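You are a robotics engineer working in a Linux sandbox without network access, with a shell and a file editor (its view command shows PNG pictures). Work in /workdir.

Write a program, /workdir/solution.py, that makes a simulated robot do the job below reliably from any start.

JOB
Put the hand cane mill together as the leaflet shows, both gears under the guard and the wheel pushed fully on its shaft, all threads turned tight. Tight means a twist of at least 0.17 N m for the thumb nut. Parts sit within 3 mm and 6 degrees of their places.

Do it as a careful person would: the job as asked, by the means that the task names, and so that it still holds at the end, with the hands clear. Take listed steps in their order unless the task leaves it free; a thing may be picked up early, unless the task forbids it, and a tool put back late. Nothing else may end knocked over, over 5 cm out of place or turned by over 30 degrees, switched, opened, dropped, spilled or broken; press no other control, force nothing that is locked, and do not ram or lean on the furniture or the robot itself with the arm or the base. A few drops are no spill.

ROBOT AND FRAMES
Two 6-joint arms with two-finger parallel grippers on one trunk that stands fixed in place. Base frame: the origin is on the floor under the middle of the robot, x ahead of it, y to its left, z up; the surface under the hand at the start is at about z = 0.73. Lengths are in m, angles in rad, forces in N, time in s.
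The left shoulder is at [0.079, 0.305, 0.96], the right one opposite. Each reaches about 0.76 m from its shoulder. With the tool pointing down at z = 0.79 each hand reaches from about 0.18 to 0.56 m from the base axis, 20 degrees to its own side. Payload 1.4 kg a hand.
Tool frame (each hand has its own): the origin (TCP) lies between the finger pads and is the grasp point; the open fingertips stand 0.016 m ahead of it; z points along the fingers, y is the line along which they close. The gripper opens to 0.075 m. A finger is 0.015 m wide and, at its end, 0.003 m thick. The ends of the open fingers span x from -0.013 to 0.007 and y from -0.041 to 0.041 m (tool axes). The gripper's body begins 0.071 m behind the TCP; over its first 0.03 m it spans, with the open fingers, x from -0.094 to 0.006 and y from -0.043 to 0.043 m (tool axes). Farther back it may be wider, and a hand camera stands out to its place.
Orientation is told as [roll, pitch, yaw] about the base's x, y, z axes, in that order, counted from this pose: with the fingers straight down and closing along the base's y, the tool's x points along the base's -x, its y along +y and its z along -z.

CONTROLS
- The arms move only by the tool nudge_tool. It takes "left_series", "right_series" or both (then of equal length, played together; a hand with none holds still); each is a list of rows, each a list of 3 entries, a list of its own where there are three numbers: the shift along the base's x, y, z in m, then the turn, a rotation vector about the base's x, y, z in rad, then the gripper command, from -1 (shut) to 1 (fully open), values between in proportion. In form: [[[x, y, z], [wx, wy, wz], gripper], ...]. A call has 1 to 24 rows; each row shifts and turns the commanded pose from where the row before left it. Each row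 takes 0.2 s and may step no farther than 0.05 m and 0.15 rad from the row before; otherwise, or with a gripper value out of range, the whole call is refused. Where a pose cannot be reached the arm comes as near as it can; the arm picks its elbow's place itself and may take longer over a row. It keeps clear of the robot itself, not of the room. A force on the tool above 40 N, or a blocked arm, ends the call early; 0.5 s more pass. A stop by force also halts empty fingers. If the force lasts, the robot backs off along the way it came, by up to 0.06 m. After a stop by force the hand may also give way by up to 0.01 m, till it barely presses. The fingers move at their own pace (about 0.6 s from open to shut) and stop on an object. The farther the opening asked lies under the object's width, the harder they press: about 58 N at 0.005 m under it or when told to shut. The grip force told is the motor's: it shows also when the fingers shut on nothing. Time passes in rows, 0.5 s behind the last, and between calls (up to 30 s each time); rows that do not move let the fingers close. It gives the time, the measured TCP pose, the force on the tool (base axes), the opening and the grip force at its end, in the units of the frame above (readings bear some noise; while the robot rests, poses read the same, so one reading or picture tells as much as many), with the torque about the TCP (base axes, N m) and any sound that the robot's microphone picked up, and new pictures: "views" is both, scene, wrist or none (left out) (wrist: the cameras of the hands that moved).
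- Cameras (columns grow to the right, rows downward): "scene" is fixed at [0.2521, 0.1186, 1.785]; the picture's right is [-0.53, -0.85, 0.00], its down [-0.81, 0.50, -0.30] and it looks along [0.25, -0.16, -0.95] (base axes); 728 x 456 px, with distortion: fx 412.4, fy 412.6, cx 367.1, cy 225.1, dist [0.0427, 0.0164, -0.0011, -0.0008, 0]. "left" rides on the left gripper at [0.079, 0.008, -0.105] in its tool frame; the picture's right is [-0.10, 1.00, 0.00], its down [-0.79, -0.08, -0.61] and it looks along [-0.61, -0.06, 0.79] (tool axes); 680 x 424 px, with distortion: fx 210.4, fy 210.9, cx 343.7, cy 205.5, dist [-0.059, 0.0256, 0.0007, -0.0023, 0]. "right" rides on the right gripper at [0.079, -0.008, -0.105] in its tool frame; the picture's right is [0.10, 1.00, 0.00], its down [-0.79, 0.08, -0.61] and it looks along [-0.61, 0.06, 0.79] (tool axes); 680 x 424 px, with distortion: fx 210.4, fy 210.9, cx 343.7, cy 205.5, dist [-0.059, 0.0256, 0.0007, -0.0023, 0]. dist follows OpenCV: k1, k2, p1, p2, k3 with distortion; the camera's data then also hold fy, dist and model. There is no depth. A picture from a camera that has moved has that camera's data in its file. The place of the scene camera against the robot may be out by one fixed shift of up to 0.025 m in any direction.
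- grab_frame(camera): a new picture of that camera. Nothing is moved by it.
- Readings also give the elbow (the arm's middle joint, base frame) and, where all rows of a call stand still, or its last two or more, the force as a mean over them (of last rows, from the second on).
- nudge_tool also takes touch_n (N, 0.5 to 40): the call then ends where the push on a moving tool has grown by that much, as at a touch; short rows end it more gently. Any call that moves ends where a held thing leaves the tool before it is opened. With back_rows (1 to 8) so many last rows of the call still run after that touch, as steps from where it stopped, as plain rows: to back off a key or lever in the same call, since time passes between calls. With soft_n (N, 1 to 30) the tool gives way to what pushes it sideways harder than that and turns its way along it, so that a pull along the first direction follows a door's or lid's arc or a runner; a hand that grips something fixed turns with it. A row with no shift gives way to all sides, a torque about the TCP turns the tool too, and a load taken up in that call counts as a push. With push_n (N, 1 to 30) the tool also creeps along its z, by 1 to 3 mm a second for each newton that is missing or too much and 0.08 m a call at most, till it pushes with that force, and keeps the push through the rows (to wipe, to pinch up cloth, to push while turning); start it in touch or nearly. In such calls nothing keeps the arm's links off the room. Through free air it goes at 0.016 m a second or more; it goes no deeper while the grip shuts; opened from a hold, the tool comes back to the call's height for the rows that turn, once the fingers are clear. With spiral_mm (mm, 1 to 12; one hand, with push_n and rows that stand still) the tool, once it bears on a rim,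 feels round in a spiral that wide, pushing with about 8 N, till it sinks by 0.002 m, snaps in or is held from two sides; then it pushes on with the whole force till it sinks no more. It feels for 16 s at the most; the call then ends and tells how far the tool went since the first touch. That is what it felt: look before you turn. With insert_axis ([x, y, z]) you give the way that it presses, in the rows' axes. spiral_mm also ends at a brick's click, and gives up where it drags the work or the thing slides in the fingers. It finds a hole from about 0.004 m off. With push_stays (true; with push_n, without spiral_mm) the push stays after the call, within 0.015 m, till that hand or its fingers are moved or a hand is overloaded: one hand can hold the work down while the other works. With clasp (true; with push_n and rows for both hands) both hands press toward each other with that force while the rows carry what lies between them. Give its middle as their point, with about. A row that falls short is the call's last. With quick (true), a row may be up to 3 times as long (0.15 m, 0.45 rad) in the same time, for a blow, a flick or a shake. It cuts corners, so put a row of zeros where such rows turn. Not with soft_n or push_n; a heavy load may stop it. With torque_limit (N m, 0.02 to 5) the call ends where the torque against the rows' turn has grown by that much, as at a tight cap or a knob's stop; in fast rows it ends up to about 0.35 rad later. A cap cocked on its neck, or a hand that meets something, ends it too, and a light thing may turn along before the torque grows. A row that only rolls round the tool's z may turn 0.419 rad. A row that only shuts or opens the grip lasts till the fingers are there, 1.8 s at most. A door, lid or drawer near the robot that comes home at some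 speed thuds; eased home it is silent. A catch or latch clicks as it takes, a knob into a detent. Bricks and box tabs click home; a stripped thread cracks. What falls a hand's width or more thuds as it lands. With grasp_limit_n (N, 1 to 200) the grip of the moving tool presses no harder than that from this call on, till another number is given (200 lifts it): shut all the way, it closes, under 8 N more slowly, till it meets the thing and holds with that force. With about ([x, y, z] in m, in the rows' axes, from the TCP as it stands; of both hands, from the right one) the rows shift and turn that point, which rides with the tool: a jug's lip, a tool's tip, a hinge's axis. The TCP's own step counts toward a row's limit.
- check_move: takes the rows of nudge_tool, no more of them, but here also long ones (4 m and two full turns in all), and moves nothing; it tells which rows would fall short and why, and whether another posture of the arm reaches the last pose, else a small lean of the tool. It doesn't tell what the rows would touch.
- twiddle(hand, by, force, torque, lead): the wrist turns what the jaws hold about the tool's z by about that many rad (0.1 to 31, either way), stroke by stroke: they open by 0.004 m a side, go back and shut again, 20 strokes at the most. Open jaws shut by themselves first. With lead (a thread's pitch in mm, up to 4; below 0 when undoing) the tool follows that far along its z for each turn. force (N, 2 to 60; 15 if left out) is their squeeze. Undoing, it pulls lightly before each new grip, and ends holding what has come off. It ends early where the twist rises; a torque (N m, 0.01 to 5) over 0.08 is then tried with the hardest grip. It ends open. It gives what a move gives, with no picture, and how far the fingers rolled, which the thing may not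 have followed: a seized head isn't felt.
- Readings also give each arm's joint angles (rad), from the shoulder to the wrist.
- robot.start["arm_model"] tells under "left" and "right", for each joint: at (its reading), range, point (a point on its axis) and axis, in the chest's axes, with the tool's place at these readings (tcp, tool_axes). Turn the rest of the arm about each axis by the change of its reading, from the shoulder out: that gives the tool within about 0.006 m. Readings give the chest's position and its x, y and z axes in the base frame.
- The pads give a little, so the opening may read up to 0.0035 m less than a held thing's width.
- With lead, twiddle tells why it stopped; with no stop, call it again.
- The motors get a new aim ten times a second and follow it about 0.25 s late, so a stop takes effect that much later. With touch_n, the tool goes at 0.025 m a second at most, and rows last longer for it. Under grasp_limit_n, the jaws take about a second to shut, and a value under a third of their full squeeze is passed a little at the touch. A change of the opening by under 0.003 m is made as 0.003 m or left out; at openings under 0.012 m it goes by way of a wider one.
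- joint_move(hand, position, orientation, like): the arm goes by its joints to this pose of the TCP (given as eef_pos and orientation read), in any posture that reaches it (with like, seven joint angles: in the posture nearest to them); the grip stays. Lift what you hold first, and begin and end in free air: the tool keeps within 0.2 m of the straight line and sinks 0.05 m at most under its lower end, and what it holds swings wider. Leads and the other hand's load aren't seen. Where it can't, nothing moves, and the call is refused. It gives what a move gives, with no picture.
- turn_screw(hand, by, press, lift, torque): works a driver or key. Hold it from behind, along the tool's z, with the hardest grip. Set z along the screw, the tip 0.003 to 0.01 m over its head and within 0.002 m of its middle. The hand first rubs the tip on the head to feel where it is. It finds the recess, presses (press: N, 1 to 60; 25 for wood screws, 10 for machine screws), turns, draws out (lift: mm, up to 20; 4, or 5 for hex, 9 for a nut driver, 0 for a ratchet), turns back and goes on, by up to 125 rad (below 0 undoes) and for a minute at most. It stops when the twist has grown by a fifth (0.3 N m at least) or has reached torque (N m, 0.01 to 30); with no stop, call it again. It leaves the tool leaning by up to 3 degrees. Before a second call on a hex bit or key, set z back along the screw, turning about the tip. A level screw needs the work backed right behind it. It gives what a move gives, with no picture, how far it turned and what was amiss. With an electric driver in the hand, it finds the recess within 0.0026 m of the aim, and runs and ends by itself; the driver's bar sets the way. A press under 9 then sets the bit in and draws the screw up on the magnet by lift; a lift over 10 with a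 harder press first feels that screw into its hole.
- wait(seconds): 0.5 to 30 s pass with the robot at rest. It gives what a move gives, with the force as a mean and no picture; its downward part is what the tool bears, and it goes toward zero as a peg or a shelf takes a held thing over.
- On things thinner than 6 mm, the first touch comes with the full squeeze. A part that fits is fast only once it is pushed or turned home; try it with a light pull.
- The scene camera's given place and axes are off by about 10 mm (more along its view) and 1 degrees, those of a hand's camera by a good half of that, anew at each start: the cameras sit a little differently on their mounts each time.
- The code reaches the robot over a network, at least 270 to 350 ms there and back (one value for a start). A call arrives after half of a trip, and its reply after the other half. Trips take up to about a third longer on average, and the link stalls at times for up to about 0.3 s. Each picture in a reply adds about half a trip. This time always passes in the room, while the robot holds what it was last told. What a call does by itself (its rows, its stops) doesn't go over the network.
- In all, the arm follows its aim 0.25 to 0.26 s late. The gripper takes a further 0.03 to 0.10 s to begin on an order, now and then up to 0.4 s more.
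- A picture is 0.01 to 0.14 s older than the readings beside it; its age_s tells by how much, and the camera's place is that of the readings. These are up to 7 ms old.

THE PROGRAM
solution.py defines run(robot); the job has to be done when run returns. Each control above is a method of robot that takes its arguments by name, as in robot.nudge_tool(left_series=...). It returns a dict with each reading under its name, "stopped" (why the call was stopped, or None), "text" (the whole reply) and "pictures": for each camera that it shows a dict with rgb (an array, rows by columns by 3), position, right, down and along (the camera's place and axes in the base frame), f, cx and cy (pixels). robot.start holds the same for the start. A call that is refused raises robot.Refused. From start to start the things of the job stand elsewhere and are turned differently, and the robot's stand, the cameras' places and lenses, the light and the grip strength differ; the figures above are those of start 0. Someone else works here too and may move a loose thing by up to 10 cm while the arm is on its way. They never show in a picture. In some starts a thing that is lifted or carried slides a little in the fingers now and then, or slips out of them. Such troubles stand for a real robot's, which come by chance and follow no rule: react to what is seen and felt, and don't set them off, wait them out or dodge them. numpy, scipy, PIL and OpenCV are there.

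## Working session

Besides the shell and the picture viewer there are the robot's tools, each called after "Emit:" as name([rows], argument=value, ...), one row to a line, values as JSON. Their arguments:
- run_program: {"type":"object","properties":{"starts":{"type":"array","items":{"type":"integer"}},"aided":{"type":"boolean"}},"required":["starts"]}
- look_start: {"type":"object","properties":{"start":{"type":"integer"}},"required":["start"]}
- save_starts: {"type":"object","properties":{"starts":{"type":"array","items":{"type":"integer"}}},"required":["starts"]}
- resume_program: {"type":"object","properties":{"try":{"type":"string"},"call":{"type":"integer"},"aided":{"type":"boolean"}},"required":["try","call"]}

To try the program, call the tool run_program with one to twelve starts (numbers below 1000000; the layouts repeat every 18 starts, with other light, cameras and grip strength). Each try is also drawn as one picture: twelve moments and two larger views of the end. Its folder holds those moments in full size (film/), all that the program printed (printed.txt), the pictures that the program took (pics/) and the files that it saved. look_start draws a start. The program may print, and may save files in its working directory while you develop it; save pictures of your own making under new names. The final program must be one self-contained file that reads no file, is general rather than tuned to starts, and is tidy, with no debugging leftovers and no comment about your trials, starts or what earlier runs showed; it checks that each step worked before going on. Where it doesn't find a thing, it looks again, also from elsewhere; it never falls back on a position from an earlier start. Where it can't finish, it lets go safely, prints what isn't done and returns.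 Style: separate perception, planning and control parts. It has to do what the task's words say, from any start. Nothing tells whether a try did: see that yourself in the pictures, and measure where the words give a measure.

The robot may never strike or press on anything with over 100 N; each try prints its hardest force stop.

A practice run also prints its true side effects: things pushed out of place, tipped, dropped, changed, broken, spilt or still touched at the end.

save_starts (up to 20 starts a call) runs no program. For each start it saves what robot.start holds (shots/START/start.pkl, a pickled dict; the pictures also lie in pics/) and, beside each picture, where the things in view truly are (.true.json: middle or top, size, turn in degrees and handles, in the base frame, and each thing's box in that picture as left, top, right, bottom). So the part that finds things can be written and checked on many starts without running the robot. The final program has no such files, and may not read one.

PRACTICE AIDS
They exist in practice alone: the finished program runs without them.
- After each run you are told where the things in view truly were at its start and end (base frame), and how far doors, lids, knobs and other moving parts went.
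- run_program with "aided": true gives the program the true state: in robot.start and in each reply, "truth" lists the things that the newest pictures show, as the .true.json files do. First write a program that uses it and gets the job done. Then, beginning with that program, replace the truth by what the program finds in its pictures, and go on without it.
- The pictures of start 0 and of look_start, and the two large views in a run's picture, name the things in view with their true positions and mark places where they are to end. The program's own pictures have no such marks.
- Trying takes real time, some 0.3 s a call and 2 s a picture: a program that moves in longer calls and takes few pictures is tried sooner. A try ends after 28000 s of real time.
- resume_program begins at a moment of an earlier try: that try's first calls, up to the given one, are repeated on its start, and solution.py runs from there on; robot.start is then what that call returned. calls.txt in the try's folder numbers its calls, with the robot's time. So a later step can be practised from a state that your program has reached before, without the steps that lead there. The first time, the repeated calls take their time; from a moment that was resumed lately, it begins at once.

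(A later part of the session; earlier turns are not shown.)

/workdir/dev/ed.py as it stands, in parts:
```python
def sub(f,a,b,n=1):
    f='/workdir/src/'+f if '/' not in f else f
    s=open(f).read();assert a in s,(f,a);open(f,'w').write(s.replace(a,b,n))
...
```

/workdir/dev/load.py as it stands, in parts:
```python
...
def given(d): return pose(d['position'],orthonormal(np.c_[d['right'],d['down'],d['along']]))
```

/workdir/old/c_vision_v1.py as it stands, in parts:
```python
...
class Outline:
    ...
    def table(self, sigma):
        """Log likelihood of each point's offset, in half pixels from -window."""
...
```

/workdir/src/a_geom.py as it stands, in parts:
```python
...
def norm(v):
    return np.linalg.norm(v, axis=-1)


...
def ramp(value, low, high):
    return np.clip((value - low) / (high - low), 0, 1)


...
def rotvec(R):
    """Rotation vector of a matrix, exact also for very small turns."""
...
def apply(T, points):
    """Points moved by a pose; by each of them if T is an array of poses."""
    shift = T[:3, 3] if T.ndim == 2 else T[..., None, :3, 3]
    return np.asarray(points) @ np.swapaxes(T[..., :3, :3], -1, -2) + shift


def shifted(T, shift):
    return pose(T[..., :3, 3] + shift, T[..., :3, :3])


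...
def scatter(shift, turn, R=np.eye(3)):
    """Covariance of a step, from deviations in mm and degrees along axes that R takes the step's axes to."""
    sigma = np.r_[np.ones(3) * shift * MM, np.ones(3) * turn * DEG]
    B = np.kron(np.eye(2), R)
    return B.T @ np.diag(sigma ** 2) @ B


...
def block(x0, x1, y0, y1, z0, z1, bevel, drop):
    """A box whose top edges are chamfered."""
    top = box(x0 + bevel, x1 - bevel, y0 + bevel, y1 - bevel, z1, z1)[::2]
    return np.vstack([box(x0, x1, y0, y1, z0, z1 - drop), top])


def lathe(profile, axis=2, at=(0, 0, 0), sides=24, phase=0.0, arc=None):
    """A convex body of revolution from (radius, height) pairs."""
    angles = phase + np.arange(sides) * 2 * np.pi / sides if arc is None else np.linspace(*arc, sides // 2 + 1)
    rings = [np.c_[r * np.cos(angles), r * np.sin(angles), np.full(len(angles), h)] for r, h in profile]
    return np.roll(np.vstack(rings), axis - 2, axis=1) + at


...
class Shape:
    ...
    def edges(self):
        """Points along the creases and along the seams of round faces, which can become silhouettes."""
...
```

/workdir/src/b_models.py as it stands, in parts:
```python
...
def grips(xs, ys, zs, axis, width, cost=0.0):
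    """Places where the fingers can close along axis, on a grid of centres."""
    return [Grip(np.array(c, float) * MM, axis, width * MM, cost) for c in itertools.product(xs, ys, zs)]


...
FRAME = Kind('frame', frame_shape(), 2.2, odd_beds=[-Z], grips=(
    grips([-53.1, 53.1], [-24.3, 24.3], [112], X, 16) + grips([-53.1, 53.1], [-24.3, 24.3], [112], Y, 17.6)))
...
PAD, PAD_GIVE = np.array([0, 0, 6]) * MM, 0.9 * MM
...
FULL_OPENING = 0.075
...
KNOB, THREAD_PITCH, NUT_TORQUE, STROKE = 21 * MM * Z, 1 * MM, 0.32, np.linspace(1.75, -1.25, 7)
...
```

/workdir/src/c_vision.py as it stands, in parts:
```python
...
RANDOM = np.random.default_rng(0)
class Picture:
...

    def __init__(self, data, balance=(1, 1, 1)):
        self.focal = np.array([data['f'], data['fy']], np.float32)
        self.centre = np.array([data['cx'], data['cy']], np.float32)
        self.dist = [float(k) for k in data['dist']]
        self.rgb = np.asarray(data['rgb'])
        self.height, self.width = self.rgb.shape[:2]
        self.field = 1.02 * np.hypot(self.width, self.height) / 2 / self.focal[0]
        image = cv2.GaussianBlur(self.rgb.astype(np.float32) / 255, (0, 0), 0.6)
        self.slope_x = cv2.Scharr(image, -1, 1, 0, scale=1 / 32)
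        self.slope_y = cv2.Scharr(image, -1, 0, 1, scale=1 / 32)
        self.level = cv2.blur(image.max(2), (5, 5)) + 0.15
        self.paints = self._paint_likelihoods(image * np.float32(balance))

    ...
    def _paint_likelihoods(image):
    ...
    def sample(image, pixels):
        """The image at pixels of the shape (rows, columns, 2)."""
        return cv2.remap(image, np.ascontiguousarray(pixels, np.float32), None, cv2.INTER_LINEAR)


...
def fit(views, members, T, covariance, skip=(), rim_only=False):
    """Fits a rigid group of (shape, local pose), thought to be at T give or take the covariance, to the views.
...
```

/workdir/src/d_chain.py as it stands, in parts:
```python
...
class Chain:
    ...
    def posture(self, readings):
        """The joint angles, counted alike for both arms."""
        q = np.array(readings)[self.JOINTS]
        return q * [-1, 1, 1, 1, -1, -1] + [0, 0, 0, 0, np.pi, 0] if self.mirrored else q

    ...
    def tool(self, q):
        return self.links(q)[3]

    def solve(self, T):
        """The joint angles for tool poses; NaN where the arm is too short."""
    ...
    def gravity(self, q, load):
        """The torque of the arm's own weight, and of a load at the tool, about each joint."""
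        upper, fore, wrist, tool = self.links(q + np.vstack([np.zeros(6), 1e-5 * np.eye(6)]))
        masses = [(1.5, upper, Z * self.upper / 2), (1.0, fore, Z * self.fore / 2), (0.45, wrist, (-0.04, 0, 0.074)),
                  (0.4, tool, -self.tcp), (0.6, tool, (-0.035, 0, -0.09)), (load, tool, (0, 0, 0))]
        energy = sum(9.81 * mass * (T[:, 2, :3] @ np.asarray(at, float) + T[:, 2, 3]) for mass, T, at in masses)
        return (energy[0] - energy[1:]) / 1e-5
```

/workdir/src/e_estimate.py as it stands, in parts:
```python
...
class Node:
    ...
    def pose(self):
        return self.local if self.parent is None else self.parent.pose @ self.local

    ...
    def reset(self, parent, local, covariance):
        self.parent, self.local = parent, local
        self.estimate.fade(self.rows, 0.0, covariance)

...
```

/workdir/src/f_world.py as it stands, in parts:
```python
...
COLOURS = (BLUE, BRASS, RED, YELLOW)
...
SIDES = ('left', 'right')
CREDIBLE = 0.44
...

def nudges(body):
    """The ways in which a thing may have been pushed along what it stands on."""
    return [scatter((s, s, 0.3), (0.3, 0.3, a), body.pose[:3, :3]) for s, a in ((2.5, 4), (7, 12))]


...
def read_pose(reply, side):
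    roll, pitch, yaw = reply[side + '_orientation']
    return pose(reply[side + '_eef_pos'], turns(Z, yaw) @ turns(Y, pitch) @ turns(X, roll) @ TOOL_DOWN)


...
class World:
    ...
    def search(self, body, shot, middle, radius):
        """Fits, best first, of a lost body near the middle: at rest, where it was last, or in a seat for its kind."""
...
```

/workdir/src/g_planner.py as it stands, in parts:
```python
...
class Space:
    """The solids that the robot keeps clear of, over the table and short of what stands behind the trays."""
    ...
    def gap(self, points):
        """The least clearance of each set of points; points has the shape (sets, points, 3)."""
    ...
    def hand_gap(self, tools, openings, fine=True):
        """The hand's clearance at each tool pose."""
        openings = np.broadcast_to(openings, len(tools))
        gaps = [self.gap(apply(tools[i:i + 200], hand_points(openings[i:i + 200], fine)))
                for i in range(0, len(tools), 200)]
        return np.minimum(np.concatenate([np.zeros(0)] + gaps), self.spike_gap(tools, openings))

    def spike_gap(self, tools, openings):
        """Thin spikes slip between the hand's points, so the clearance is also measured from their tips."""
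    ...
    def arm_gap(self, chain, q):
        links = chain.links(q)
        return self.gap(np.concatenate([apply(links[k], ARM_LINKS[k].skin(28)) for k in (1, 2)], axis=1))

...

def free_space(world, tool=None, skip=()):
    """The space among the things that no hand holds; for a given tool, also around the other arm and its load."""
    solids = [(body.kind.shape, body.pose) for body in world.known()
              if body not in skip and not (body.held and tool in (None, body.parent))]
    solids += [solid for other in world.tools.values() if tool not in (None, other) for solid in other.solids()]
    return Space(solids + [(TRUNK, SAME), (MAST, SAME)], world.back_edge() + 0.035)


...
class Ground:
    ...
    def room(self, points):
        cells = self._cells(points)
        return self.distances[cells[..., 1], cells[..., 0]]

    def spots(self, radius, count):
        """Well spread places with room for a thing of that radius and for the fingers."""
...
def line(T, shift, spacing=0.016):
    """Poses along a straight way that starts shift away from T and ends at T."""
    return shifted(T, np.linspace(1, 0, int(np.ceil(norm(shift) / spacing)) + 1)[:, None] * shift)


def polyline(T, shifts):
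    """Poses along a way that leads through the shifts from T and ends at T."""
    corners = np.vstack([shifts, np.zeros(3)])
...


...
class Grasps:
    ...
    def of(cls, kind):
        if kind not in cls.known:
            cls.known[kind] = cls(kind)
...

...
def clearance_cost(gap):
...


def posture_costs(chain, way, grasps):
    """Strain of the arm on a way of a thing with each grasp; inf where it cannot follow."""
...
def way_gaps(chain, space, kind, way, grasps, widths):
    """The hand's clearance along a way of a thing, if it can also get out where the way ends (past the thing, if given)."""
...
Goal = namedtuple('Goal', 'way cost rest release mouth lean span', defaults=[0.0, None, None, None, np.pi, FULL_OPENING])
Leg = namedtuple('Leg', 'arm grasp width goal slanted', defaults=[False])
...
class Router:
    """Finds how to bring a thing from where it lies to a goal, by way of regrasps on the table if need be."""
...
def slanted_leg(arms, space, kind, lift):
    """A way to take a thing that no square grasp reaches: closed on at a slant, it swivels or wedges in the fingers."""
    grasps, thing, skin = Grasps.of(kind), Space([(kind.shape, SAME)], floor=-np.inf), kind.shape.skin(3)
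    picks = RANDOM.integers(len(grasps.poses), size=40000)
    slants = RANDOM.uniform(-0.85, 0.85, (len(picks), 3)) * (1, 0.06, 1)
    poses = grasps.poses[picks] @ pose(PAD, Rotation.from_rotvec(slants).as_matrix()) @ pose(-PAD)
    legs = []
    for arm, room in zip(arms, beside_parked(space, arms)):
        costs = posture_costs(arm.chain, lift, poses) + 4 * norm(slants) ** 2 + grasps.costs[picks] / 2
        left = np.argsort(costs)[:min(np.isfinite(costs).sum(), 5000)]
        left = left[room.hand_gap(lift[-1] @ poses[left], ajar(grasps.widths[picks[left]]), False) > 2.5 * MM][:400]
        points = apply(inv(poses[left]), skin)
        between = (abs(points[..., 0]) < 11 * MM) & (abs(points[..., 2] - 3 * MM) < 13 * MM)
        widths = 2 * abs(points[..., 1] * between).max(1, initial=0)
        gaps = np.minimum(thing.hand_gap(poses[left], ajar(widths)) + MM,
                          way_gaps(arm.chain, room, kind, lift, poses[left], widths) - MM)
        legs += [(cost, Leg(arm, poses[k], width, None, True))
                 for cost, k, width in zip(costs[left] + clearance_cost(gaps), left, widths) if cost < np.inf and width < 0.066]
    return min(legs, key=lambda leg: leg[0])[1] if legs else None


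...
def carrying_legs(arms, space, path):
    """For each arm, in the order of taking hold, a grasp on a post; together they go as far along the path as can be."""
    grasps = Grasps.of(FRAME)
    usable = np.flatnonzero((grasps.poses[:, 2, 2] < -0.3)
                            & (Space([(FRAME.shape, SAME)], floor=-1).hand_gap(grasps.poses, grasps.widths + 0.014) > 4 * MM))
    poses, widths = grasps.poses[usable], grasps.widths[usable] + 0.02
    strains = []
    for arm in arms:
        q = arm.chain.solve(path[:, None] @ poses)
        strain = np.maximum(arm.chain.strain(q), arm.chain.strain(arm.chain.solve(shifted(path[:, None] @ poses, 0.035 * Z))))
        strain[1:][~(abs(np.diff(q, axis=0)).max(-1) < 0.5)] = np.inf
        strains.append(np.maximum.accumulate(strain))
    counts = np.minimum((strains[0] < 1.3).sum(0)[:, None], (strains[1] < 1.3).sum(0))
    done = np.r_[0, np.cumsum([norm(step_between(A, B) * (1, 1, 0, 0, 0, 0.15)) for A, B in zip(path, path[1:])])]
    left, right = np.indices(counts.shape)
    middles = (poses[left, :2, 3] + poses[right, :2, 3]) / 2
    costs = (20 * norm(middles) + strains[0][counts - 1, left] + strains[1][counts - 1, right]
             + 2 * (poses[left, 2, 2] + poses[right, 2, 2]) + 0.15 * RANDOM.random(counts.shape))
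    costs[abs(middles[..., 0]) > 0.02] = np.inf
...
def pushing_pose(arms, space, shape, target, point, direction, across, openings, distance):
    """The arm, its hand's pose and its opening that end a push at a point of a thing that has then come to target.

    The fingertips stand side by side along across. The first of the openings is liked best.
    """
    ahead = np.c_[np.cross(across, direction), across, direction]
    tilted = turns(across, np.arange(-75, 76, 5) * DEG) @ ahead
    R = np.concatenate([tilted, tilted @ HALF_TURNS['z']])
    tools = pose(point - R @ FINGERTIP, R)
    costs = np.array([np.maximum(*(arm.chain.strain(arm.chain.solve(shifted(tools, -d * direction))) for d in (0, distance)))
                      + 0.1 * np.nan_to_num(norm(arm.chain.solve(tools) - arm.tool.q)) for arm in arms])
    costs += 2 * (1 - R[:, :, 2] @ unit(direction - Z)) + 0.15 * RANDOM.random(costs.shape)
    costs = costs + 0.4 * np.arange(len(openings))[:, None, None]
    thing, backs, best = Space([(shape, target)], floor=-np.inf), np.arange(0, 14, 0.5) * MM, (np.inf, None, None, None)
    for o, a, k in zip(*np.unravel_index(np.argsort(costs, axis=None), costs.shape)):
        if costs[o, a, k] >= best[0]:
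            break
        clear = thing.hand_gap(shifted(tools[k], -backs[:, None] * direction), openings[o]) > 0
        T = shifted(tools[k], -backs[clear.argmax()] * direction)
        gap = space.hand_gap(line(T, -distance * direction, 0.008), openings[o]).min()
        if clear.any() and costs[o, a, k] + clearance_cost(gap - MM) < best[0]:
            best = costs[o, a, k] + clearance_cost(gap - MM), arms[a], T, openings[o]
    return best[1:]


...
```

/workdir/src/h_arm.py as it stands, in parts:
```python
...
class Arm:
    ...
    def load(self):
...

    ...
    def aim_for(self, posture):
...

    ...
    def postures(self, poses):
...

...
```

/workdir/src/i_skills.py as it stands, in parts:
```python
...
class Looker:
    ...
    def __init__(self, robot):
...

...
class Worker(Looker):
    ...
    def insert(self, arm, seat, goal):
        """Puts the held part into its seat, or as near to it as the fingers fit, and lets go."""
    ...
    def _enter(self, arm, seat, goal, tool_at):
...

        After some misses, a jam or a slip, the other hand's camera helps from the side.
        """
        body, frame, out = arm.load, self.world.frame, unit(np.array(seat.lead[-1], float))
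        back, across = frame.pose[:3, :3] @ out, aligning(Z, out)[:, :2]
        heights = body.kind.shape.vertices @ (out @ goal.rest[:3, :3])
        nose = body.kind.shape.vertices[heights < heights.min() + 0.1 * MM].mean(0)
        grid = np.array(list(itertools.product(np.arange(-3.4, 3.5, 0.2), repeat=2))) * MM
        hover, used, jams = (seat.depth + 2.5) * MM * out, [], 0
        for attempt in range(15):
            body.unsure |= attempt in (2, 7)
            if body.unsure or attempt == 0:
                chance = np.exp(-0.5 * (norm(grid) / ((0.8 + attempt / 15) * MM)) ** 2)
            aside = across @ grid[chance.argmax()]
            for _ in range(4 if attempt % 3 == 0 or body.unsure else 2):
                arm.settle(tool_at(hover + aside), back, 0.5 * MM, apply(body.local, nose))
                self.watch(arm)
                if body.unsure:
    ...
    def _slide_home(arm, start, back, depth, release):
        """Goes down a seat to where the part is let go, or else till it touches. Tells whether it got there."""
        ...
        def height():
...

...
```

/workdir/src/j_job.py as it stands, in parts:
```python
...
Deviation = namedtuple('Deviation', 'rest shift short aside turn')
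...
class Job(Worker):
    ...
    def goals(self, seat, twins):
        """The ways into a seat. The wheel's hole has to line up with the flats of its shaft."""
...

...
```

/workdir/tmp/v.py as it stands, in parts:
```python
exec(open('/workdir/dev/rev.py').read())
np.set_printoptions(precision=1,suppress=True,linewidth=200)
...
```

Emit:
run_program(starts=[0], aided=true)

```text
start 0: the program ran to its end; ended at 0 s after 0 calls; force stops 0; side effects: none; picture: runs/032_start0/film.png
truly, at the start (base frame, m): cane mill frame middle [0.537, -0.092, 0.809], turned -98.0 degrees; juice pan middle [0.632, 0.307, 0.746], turned -89.0 degrees; half bearing middle [0.442, 0.139, 0.748], turned -89.0 degrees; double bearing middle [0.441, 0.204, 0.759], turned -89.0 degrees; half bearing middle [0.44, 0.269, 0.748], turned -89.0 degrees; half bearing middle [0.434, -0.286, 0.748], turned -89.0 degrees; double bearing middle [0.435, -0.351, 0.759], turned -89.0 degrees; half bearing middle [0.436, -0.416, 0.748], turned -89.0 degrees; short roller middle [0.518, 0.286, 0.767], turned -179.0 degrees; long roller middle [0.514, -0.377, 0.767], turned -179.0 degrees; gear guard middle [0.649, 0.171, 0.808], turned -89.0 degrees; mill top plate middle [0.63, -0.467, 0.747], turned 1.0 degrees; hand wheel middle [0.632, -0.324, 0.765], turned 61.0 degrees; feed chute middle [0.601, 0.1, 0.756], turned -104.0 degrees; thumb nut middle [0.439, 0.334, 0.749], turned -89.0 degrees; thumb nut middle [0.438, -0.481, 0.749], turned -89.0 degrees
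truly, at the end (base frame, m): cane mill frame middle [0.537, -0.092, 0.809], turned -98.0 degrees; juice pan middle [0.632, 0.307, 0.746], turned -89.0 degrees; half bearing middle [0.442, 0.139, 0.748], turned -89.0 degrees; double bearing middle [0.441, 0.204, 0.759], turned -89.0 degrees; half bearing middle [0.44, 0.269, 0.748], turned -89.0 degrees; half bearing middle [0.434, -0.286, 0.748], turned -89.0 degrees; double bearing middle [0.435, -0.351, 0.759], turned -89.0 degrees; half bearing middle [0.436, -0.416, 0.748], turned -89.0 degrees; short roller middle [0.518, 0.286, 0.767], turned -179.0 degrees; long roller middle [0.514, -0.377, 0.767], turned -179.0 degrees; gear guard middle [0.649, 0.171, 0.808], turned -89.0 degrees; mill top plate middle [0.63, -0.467, 0.747], turned 1.0 degrees; hand wheel middle [0.632, -0.324, 0.765], turned 61.0 degrees; feed chute middle [0.601, 0.1, 0.756], turned -104.0 degrees; thumb nut middle [0.439, 0.334, 0.749], turned -89.0 degrees; thumb nut middle [0.438, -0.481, 0.749], turned -89.0 degrees
True {'OPENBLAS_NUM_THREADS': '1', 'OMP_NUM_THREADS': '1'}
2
```

```bash
cd /workdir; cp -r src old/src_ctx16a; awk 'length>120{print FILENAME":"FNR":"$0}' src/*.py | sed 's/^src\///'
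```

```text
b_models.py:16:    side = [block(45.2, 61.1, 15.5, 33.1, 15.9, 137.2, 1.4, 4.4), block(45.2, 61.1, -33.1, -15.5, 15.9, 137.2, 1.4, 4.4),
b_models.py:140:           grips=grips([-41.3, 41.3], [-32, -16, 0, 16, 32], [12, 15], X, 2) + grips([0], [-48.6, 48.6], [12, 15], Y, 2))
b_models.py:184:HULL_SECTIONS = [(15, 7, -3, 0, 3), (8.6, 9.2, -10.4, 0, 3.3), (-16.1, 8.6, -39.1, 0, 6.0), (-39.1, 8.9, -65.8, 0, 16.0),
b_models.py:188:                             box(-92, -72, -20, 20, -112, -90), lathe([(29, -90), (29, -195)], at=(-44, 0, 0), sides=16)]))
c_vision.py:112:        overlap = ramp(across, 2.2, 0.8) * ramp(along, 0.8 * spacing, 0.2 * spacing) * (abs(self.normal @ self.normal.T) > 0.9)
d_chain.py:30:        """Allows for joints that are off their readings. The readings give the tool's place rightly in the gauge posture."""
f_world.py:118:    slope = picture.sample(picture.slope_y, pixels) * along[:, 0] - picture.sample(picture.slope_x, pixels) * along[:, 1]
f_world.py:179:        self.mounts = {side: (inv(read_pose(start, side)) @ given[side], scatter((3.5, 3.5, 5.5), 0.35)) for side in SIDES}
f_world.py:207:        return max((apply(tray.pose, tray.kind.shape.vertices)[:, 0].max() for tray in self.trays if not tray.lost), default=0.7)
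f_world.py:220:        """Corrects the estimate by a fit. Blur changes how large and how tilted a thing looks, so those count for less."""
f_world.py:230:        reaches = [((0.25, 0.75), (-0.5, 0.5), 0.005), ((0.38, 0.72), (0, 0.7), 0.008), ((0.38, 0.72), (-0.7, 0), 0.008)]
f_world.py:351:        """Finds which lost part a close shot shows at a point, the suspect or one of another kind; gives it, or None."""
f_world.py:354:                  if found.score > CREDIBLE + (0.11 if body.kind.paint in COLOURS else 0.14) + 0.01 * max(40 - found.count, 0)]
g_planner.py:141:        return np.c_[np.minimum(space.gap(apply(tools, points)), space.spike_gap(tools, opening)), space.arm_gap(chain, q)]
g_planner.py:203:    return max([line(T, height * Z) for height in (0.04, 0.07, 0.1, 0.13)] + [polyline(T, leads)] * bool(len(leads)), key=merit_of)
g_planner.py:251:        keep = np.flatnonzero(Space([(kind.shape, SAME)], floor=-np.inf).hand_gap(poses, ajar(widths), False) > 0.8 * MM)
g_planner.py:302:    """The hand's clearance along a way of a thing, if it can also get out where the way ends (past the thing, if given)."""
g_planner.py:315:            left = left[space.hand_gap(shifted(ends[left], distance * directions[left]), openings[left], False) > 0.5 * MM]
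g_planner.py:333:Goal = namedtuple('Goal', 'way cost rest release mouth lean span', defaults=[0.0, None, None, None, np.pi, FULL_OPENING])
g_planner.py:400:        self.costs[a, j, batch] += clearance_cost(way_gaps(self.arms[a].chain, self.spaces[a], self.kind, self.goals[j].way,
g_planner.py:489:                 for cost, k, width in zip(costs[left] + clearance_cost(gaps), left, widths) if cost < np.inf and width < 0.066]
g_planner.py:524:    """For each arm, in the order of taking hold, a grasp on a post; together they go as far along the path as can be."""
g_planner.py:527:                            & (Space([(FRAME.shape, SAME)], floor=-1).hand_gap(grasps.poses, grasps.widths + 0.014) > 4 * MM))
g_planner.py:532:        strain = np.maximum(arm.chain.strain(q), arm.chain.strain(arm.chain.solve(shifted(path[:, None] @ poses, 0.035 * Z))))
g_planner.py:555:                legs = [Leg(arm, poses[g], grasps.widths[usable[g]], Goal(path[:count])) for arm, g in zip(arms, (i, j))]
g_planner.py:595:    costs = np.array([np.maximum(*(arm.chain.strain(arm.chain.solve(shifted(tools, -d * direction))) for d in (0, distance)))
g_planner.py:613:    costs = np.array([goal.cost + 0.2 * RANDOM.random() + posture_costs(arm.chain, goal.way, grasp[None])[0] for goal in goals])
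g_planner.py:627:    """The arm and its attitude, pointing straight down with its pads at the point, that leave the wrist most room to roll."""
g_planner.py:630:    costs = np.array([4 * ramp(arm.chain.room(q).min(1), 25 * DEG, 0) ** 2 + 3 * abs(q[:, 5]) + 0.2 * norm(q - arm.tool.q)
h_arm.py:76:        return bool(self.load) and (self.dropped or self.tool.opening < min(self.held_width / 2, MM if self.load.lost else 1))
h_arm.py:94:        sag = (self.chain.gravity(q, self.tool.load) - self.chain.gravity(q, 0)) / self.STIFFNESS if self.tool.load else 0
h_arm.py:217:        """Moves the fingers to an opening; at 0 they close on whatever is between them, with squeeze newtons at most."""
h_arm.py:224:    paths = [np.array([arm.aim] + [arm.aim_for(q) for q in arm.postures(way @ grasp)]) for arm, grasp in zip(arms, grasps)]
i_skills.py:41:        """Looks at a point with a free hand's camera, from a direction unlike those used; gives the fits and the direction."""
i_skills.py:74:        for point, standoff in 3 * ((middle, 0.26), (middle, 0.17), ((middle + self.world.frame.pose[:3, 3]) / 2, 0.24)):
i_skills.py:116:            yield from (apply(found.pose, body.kind.shape.middle) for found in world.search(body, shot, last, radius)[:3])
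i_skills.py:200:            if arm.tool.opening < 0.8 * MM or abs(arm.tool.opening + PAD_GIVE - leg.width) > 3.2 * MM and not leg.slanted:
i_skills.py:292:        """Stands the held thing on the table. If it is not known how it sits in the hand, feels for the table from higher up."""
i_skills.py:382:            elif self._slide_home(arm, shifted(start, -9 * MM * back), back, (seat.depth - seat.proud - 6.5) * MM, goal.release):
i_skills.py:494:            body.reset(frame, shifted(seat.pose, max(height() - THREAD_PITCH / 2, 0) * Z), scatter((0.1, 0.1, 0.8), 0.1))
i_skills.py:502:        """Makes a stroke with the full grip, in steps that shorten as the twist grows. Tells whether it has grown enough."""
j_job.py:18:    return Deviation(rest, shift, shift @ out, norm(shift - shift @ out * out), norm(rotvec(rest[:3, :3].T @ T[:3, :3])))
j_job.py:24:        return off.short < 1.6 * MM and off.turn < 3 * DEG and (off.aside < 2.1 * MM or norm(off.shift[:2] * (0.3, 1)) < 1.3 * MM)
j_job.py:101:        routers = (Router(self.arms, space, body.kind, lift, self.goals(seat, SAME[None]), self.spots(body, count), shunned)
```

```bash
cd /workdir; python - <<'E'
import sys;sys.path.insert(0,'/workdir/dev')
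from ed import *
f='b_models.py'
sub(f,'''    side = [block(45.2, 61.1, 15.5, 33.1, 15.9, 137.2, 1.4, 4.4), block(45.2, 61.1, -33.1, -15.5, 15.9, 137.2, 1.4, 4.4),
            box(45.2, 61.1, -15.5, 15.5, 15.9, 42.1), box(-30.1, 30.1, 51.7, 55.8, 15.9, 21.9)]
''','''    side = [block(45.2, 61.1, y0, y1, 15.9, 137.2, 1.4, 4.4) for y0, y1 in ((15.5, 33.1), (-33.1, -15.5))]
    side += [box(45.2, 61.1, -15.5, 15.5, 15.9, 42.1), box(-30.1, 30.1, 51.7, 55.8, 15.9, 21.9)]
''')
sub(f,'''           grips=grips([-41.3, 41.3], [-32, -16, 0, 16, 32], [12, 15], X, 2) + grips([0], [-48.6, 48.6], [12, 15], Y, 2))''',
'''           grips=(grips([-41.3, 41.3], [-32, -16, 0, 16, 32], [12, 15], X, 2)
                  + grips([0], [-48.6, 48.6], [12, 15], Y, 2)))''')
sub(f,'''HULL_SECTIONS = [(15, 7, -3, 0, 3), (8.6, 9.2, -10.4, 0, 3.3), (-16.1, 8.6, -39.1, 0, 6.0), (-39.1, 8.9, -65.8, 0, 16.0),
                 (-52.4, 8.6, -93, 0, 21.3), (-58.1, 9.1, -98, 0, 22.5), (-64.8, 9.1, -98, 0, 22.5)]''',
'''HULL_SECTIONS = [(15, 7, -3, 0, 3), (8.6, 9.2, -10.4, 0, 3.3), (-16.1, 8.6, -39.1, 0, 6.0),
                 (-39.1, 8.9, -65.8, 0, 16.0), (-52.4, 8.6, -93, 0, 21.3), (-58.1, 9.1, -98, 0, 22.5),
                 (-64.8, 9.1, -98, 0, 22.5)]''')
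sub(f,'''                             box(-92, -72, -20, 20, -112, -90), lathe([(29, -90), (29, -195)], at=(-44, 0, 0), sides=16)]))''',
'''                             box(-92, -72, -20, 20, -112, -90),
                             lathe([(29, -90), (29, -195)], at=(-44, 0, 0), sides=16)]))''')
f='c_vision.py'
sub(f,'''        overlap = ramp(across, 2.2, 0.8) * ramp(along, 0.8 * spacing, 0.2 * spacing) * (abs(self.normal @ self.normal.T) > 0.9)
''','''        parallel = abs(self.normal @ self.normal.T) > 0.9
        overlap = ramp(across, 2.2, 0.8) * ramp(along, 0.8 * spacing, 0.2 * spacing) * parallel
''')
sub(f,'''    def __init__(self, data, balance=(1, 1, 1)):''','''    def __init__(self, data):''')
sub(f,'''self._paint_likelihoods(image * np.float32(balance))''','''self._paint_likelihoods(image)''')
sub('d_chain.py','''"""Allows for joints that are off their readings. The readings give the tool's place rightly in the gauge posture."""''',
'''"""Allows for joints that are off their readings. In the gauge posture the tool's place reads rightly."""''')
f='f_world.py'
sub(f,'''    slope = picture.sample(picture.slope_y, pixels) * along[:, 0] - picture.sample(picture.slope_x, pixels) * along[:, 1]
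''','''    slope_x, slope_y = picture.sample(picture.slope_x, pixels), picture.sample(picture.slope_y, pixels)
    slope = slope_y * along[:, 0] - slope_x * along[:, 1]
''')
sub(f,'''        self.mounts = {side: (inv(read_pose(start, side)) @ given[side], scatter((3.5, 3.5, 5.5), 0.35)) for side in SIDES}
''','''        self.mounts = {side: (inv(read_pose(start, side)) @ given[side], scatter((3.5, 3.5, 5.5), 0.35))
                       for side in SIDES}
''')
sub(f,'''        return max((apply(tray.pose, tray.kind.shape.vertices)[:, 0].max() for tray in self.trays if not tray.lost), default=0.7)
''','''        ends = [apply(tray.pose, tray.kind.shape.vertices)[:, 0].max() for tray in self.trays if not tray.lost]
        return max(ends, default=0.7)
''')
sub(f,'''"""Corrects the estimate by a fit. Blur changes how large and how tilted a thing looks, so those count for less."""''',
'''"""Corrects the estimate by a fit. Blur changes how large and how tilted a thing looks, so those count less."""''')
sub(f,'''        reaches = [((0.25, 0.75), (-0.5, 0.5), 0.005), ((0.38, 0.72), (0, 0.7), 0.008), ((0.38, 0.72), (-0.7, 0), 0.008)]
        for body, region in zip([self.frame] + self.trays, reaches):
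''','''        regions = [((0.25, 0.75), (-0.5, 0.5), 0.005)] + [((0.38, 0.72), ys, 0.008) for ys in ((0, 0.7), (-0.7, 0))]
        for body, region in zip([self.frame] + self.trays, regions):
''')
sub(f,'''        """Finds which lost part a close shot shows at a point, the suspect or one of another kind; gives it, or None."""
        rivals = [body for body in self.parts if body.lost and not body.held and body.kind is not suspect.kind]
        claims = [(found, body) for body in [suspect] + rivals for found in self.search(body, shot, point, 0.025)[:1]
                  if found.score > CREDIBLE + (0.11 if body.kind.paint in COLOURS else 0.14) + 0.01 * max(40 - found.count, 0)]
''','''        """Finds which lost part a close shot shows at a point: the suspect, one of another kind, or None."""
        rivals = [body for body in self.parts if body.lost and not body.held and body.kind is not suspect.kind]
        claims = [(found, body) for body in [suspect] + rivals for found in self.search(body, shot, point, 0.025)[:1]
                  if convincing(found, body.kind)]
''')
sub(f,'''def nudges(body):''','''def convincing(found, kind):
    """Whether a fit tells what a thing is. That takes more if it has no colour or shows few edges."""
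    return found.score > CREDIBLE + (0.11 if kind.paint in COLOURS else 0.14) + 0.01 * max(40 - found.count, 0)


def nudges(body):''')
f='g_planner.py'
sub(f,'''        return np.c_[np.minimum(space.gap(apply(tools, points)), space.spike_gap(tools, opening)), space.arm_gap(chain, q)]
''','''        hand = np.minimum(space.gap(apply(tools, points)), space.spike_gap(tools, opening))
        return np.c_[hand, space.arm_gap(chain, q)]
''')
sub(f,'''    return max([line(T, height * Z) for height in (0.04, 0.07, 0.1, 0.13)] + [polyline(T, leads)] * bool(len(leads)), key=merit_of)
''','''    ways = [line(T, height * Z) for height in (0.04, 0.07, 0.1, 0.13)]
    return max(ways + [polyline(T, leads)] if len(leads) else ways, key=merit_of)
''')
sub(f,'''def free_space(world''','''def space_around(shape, T=SAME):
    """The space around one thing, with nothing else in it."""
    return Space([(shape, T)], floor=-np.inf)


def free_space(world''')
sub(f,'''Space([(kind.shape, SAME)], floor=-np.inf).hand_gap(poses, ajar''','''space_around(kind.shape).hand_gap(poses, ajar''')
sub(f,'''Grasps.of(kind), Space([(kind.shape, SAME)], floor=-np.inf), kind''','''Grasps.of(kind), space_around(kind.shape), kind''')
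sub(f,'''Space([(shape, target)], floor=-np.inf), np.arange''','''space_around(shape, target), np.arange''')
sub(f,'''    usable = np.flatnonzero((grasps.poses[:, 2, 2] < -0.3)
                            & (Space([(FRAME.shape, SAME)], floor=-1).hand_gap(grasps.poses, grasps.widths + 0.014) > 4 * MM))
''','''    usable = np.flatnonzero((grasps.poses[:, 2, 2] < -0.3)
                            & (space_around(FRAME.shape).hand_gap(grasps.poses, grasps.widths + 0.014) > 4 * MM))
''')
sub(f,'''"""The hand's clearance along a way of a thing, if it can also get out where the way ends (past the thing, if given)."""''',
'''"""The hand's clearance along a way of a thing, provided that it can get out past the thing where the way ends."""''')
sub(f,'''            left = left[space.hand_gap(shifted(ends[left], distance * directions[left]), openings[left], False) > 0.5 * MM]
''','''            tools = shifted(ends[left], distance * directions[left])
            left = left[space.hand_gap(tools, openings[left], False) > 0.5 * MM]
''')
sub(f,'''Goal = namedtuple('Goal', 'way cost rest release mouth lean span', defaults=[0.0, None, None, None, np.pi, FULL_OPENING])''',
'''Goal = namedtuple('Goal', 'way cost rest release mouth lean span',
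                  defaults=[0.0, None, None, None, np.pi, FULL_OPENING])''')
sub(f,'''        self.costs[a, j, batch] += clearance_cost(way_gaps(self.arms[a].chain, self.spaces[a], self.kind, self.goals[j].way,
                                                           self.grasps.poses[batch], self.grasps.widths[batch]))
''','''        self.costs[a, j, batch] += clearance_cost(way_gaps(
            self.arms[a].chain, self.spaces[a], self.kind, self.goals[j].way,
            self.grasps.poses[batch], self.grasps.widths[batch]))
''')
sub(f,'''                 for cost, k, width in zip(costs[left] + clearance_cost(gaps), left, widths) if cost < np.inf and width < 0.066]''',
'''                 for cost, k, width in zip(costs[left] + clearance_cost(gaps), left, widths)
                 if cost < np.inf and width < 0.066]''')
sub(f,'''"""For each arm, in the order of taking hold, a grasp on a post; together they go as far along the path as can be."""''',
'''"""A grasp on a post for each arm, in the order of taking hold, that carry the frame far along the path."""''')
sub(f,'''        q = arm.chain.solve(path[:, None] @ poses)
        strain = np.maximum(arm.chain.strain(q), arm.chain.strain(arm.chain.solve(shifted(path[:, None] @ poses, 0.035 * Z))))
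''','''        q, raised = (arm.chain.solve(shifted(path[:, None] @ poses, height * Z)) for height in (0, 0.035))
        strain = np.maximum(arm.chain.strain(q), arm.chain.strain(raised))
''')
sub(f,'''                legs = [Leg(arm, poses[g], grasps.widths[usable[g]], Goal(path[:count])) for arm, g in zip(arms, (i, j))]
''','''                goal = Goal(path[:count])
                legs = [Leg(arm, poses[g], grasps.widths[usable[g]], goal) for arm, g in zip(arms, (i, j))]
''')
sub(f,'''    costs = np.array([np.maximum(*(arm.chain.strain(arm.chain.solve(shifted(tools, -d * direction))) for d in (0, distance)))
''','''    ends = np.array([tools, shifted(tools, -distance * direction)])
    costs = np.array([arm.chain.strain(arm.chain.solve(ends)).max(0)
''')
sub(f,'''    costs = np.array([goal.cost + 0.2 * RANDOM.random() + posture_costs(arm.chain, goal.way, grasp[None])[0] for goal in goals])
''','''    costs = np.array([goal.cost + 0.2 * RANDOM.random() + posture_costs(arm.chain, goal.way, grasp[None])[0]
                      for goal in goals])
''')
sub(f,'''"""The arm and its attitude, pointing straight down with its pads at the point, that leave the wrist most room to roll."""''',
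'''"""The arm and its attitude, straight down with its pads at the point, that leave the wrist most room to roll."""''')
sub(f,'''    costs = np.array([4 * ramp(arm.chain.room(q).min(1), 25 * DEG, 0) ** 2 + 3 * abs(q[:, 5]) + 0.2 * norm(q - arm.tool.q)
                      for arm, q in zip(arms, postures)])''','''    costs = np.array([4 * ramp(arm.chain.room(q).min(1), 25 * DEG, 0) ** 2 + 3 * abs(q[:, 5])
                      + 0.2 * norm(q - arm.tool.q) for arm, q in zip(arms, postures)])''')
f='h_arm.py'
sub(f,'''        return bool(self.load) and (self.dropped or self.tool.opening < min(self.held_width / 2, MM if self.load.lost else 1))
''','''        if not self.load:
            return False
        least = min(self.held_width / 2, MM) if self.load.lost else self.held_width / 2
        return self.dropped or self.tool.opening < least
''')
sub(f,'''        sag = (self.chain.gravity(q, self.tool.load) - self.chain.gravity(q, 0)) / self.STIFFNESS if self.tool.load else 0
        return q - sag + self.trim
''','''        torque = self.chain.gravity(q, self.tool.load) - self.chain.gravity(q, 0) if self.tool.load else 0
        return q - torque / self.STIFFNESS + self.trim
''')
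sub(f,'''"""Moves the fingers to an opening; at 0 they close on whatever is between them, with squeeze newtons at most."""''',
'''"""Moves the fingers to an opening; at 0 they close on what is between them, with squeeze newtons at most."""''')
sub(f,'''    paths = [np.array([arm.aim] + [arm.aim_for(q) for q in arm.postures(way @ grasp)]) for arm, grasp in zip(arms, grasps)]
''','''    paths = [np.array([arm.aim] + [arm.aim_for(q) for q in arm.postures(way @ grasp)])
             for arm, grasp in zip(arms, grasps)]
''')
f='i_skills.py'
sub(f,'''"""Looks at a point with a free hand's camera, from a direction unlike those used; gives the fits and the direction."""''',
'''"""Looks at a point with a free hand's camera, along a ray unlike those used; gives the fits and the ray."""''')
sub(f,'''        for point, standoff in 3 * ((middle, 0.26), (middle, 0.17), ((middle + self.world.frame.pose[:3, 3]) / 2, 0.24)):
''','''        between = (middle + self.world.frame.pose[:3, 3]) / 2
        for point, standoff in 3 * ((middle, 0.26), (middle, 0.17), (between, 0.24)):
''')
sub(f,'''            yield from (apply(found.pose, body.kind.shape.middle) for found in world.search(body, shot, last, radius)[:3])
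''','''            fits = world.search(body, shot, last, radius)
            yield from (apply(found.pose, body.kind.shape.middle) for found in fits[:3])
''')
sub(f,'''            if arm.tool.opening < 0.8 * MM or abs(arm.tool.opening + PAD_GIVE - leg.width) > 3.2 * MM and not leg.slanted:
''','''            askew = abs(arm.tool.opening + PAD_GIVE - leg.width) > 3.2 * MM
            if arm.tool.opening < 0.8 * MM or askew and not leg.slanted:
''')
sub(f,'''"""Stands the held thing on the table. If it is not known how it sits in the hand, feels for the table from higher up."""''',
'''"""Stands the held thing on the table. If its pose in the hand is unknown, feels for the table from high up."""''')
sub(f,'''            elif self._slide_home(arm, shifted(start, -9 * MM * back), back, (seat.depth - seat.proud - 6.5) * MM, goal.release):
''','''            elif self._slide_home(arm, shifted(start, -9 * MM * back), back, remaining, goal.release):
''')
sub(f,'''        hover, used, jams = (seat.depth + 2.5) * MM * out, [], 0
''','''        hover, remaining = (seat.depth + 2.5) * MM * out, (seat.depth - seat.proud - 6.5) * MM
        used, jams = [], 0
''')
sub(f,'''            body.reset(frame, shifted(seat.pose, max(height() - THREAD_PITCH / 2, 0) * Z), scatter((0.1, 0.1, 0.8), 0.1))
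''','''            expected = shifted(seat.pose, max(height() - THREAD_PITCH / 2, 0) * Z)
            body.reset(frame, expected, scatter((0.1, 0.1, 0.8), 0.1))
''')
sub(f,'''"""Makes a stroke with the full grip, in steps that shorten as the twist grows. Tells whether it has grown enough."""''',
'''"""Makes a stroke with the full grip, in steps that shorten as the twist grows. Tells whether it is tight."""''')
f='j_job.py'
sub(f,'''    return Deviation(rest, shift, shift @ out, norm(shift - shift @ out * out), norm(rotvec(rest[:3, :3].T @ T[:3, :3])))
''','''    turn = norm(rotvec(rest[:3, :3].T @ T[:3, :3]))
    return Deviation(rest, shift, shift @ out, norm(shift - shift @ out * out), turn)
''')
sub(f,'''        return off.short < 1.6 * MM and off.turn < 3 * DEG and (off.aside < 2.1 * MM or norm(off.shift[:2] * (0.3, 1)) < 1.3 * MM)
''','''        centred = off.aside < 2.1 * MM or norm(off.shift[:2] * (0.3, 1)) < 1.3 * MM
        return off.short < 1.6 * MM and off.turn < 3 * DEG and centred
''')
sub(f,'''        routers = (Router(self.arms, space, body.kind, lift, self.goals(seat, SAME[None]), self.spots(body, count), shunned)
                   for count in (10, 36))
''','''        goals = self.goals(seat, SAME[None])
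        routers = (Router(self.arms, space, body.kind, lift, goals, self.spots(body, n), shunned) for n in (10, 36))
''')
E
awk 'length>120{print FILENAME":"FNR":"$0}' src/*.py; python dev/build.py; python dev/lint.py; grep -n "balance" -r dev/*.py src | head; grep -n "\.cost\b\|\.hops" src/*.py dev/wrap.py | head
```

```text
3041 lines
unused local angles in lathe
unused local section in basin
unused local i in basin
unused local j in basin
unused local index in edges
unused local k in frame_shape
unused local section in wheel_shape
unused local across in round_grips
unused local middle in __init__
unused local root in fit
unused local points in edge_score
unused local along in edge_score
unused local eye in edge_score
unused local chest in __init__
unused local links in arm_gap
unused local worth in viewpoints
unused local pad in __init__
unused local depth in __init__
unused local eyes in blindness
unused local lead in seat_goals
unused local tippy in table_goals
unused local heights in hanging_goals
unused local studs in work_site
unused local goal in carrying_legs
unused local ends in pushing_pose
unused local time in glide_together
unused local view in _turn_frame_right
unused: []
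unknown attrs: {'LEAST_REACH', 'DEVIATIONS', 'JOINTS', 'CELL', 'STIFFNESS', 'LEG_COST', 'MOST_TRIM', 'CORNER'}
long lines: 0 of 3041
src/g_planner.py:390:                self.costs[a, j, usable] = posture_costs(arm.chain, goal.way, poses[usable]) + goal.cost
src/g_planner.py:432:        self.cost, self.hops = cost, hops
src/g_planner.py:626:    costs = np.array([goal.cost + 0.2 * RANDOM.random() + posture_costs(arm.chain, goal.way, grasp[None])[0]
dev/wrap.py:84:    trace(Router,'first_leg',lambda s,r:say('route',''.join('LR'[h[0]] for h in s.hops),'%.1f'%s.cost),True)
```

```bash
cd /workdir; for s in 41 56 63; do n=$(grep -n "tighten" runs/031_start$s/log.txt | head -1 | cut -d: -f1); awk -v n=$n 'NR>n' runs/031_start$s/log.txt | awk '/= True/{exit} {print}' | grep " > " | tail -26 | awk '{printf "%s/%s ", $(NF-2), $NF}'; echo; done
```

```text
23.6/0.01 23.6/0.05 23.6/0.07 23.6/0.05 23.6/0.14 23.6/0.31 23.6/0.36 23.6/0.30 23.2/0.20 22.9/0.30 22.9/-0.06 40.0/-0.05 40.0/-0.02 40.0/0.01 40.0/0.03 40.0/-0.02 23.6/0.00 23.6/0.28 23.6/0.29 23.2/0.18 22.9/0.23 22.9/0.35 23.2/0.53 23.2/0.07 40.0/0.02 40.0/-0.04 
23.5/0.00 23.5/0.02 23.5/0.06 23.5/-0.02 23.5/0.02 23.5/-0.05 39.5/0.00 39.5/0.01 39.5/-0.06 23.3/-0.04 23.3/0.03 23.3/0.02 23.3/0.00 23.3/0.02 23.3/0.01 23.1/0.04 23.1/0.03 23.1/0.06 23.1/0.18 23.1/0.22 23.1/0.25 23.1/0.43 23.1/0.41 23.1/-0.04 40.0/-0.03 40.0/0.00 
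23.5/-0.03 39.5/0.01 39.5/0.02 39.5/-0.01 39.5/-0.03 39.5/0.01 23.8/-0.02 23.5/0.05 23.5/0.01 23.5/0.03 23.5/0.03 23.5/0.06 23.5/0.04 23.5/0.00 23.5/0.05 23.5/0.17 23.5/0.20 23.2/0.23 23.2/0.19 23.0/0.30 23.0/0.30 23.2/0.41 23.2/0.48 23.2/-0.02 40.3/-0.04 40.3/0.01 
```

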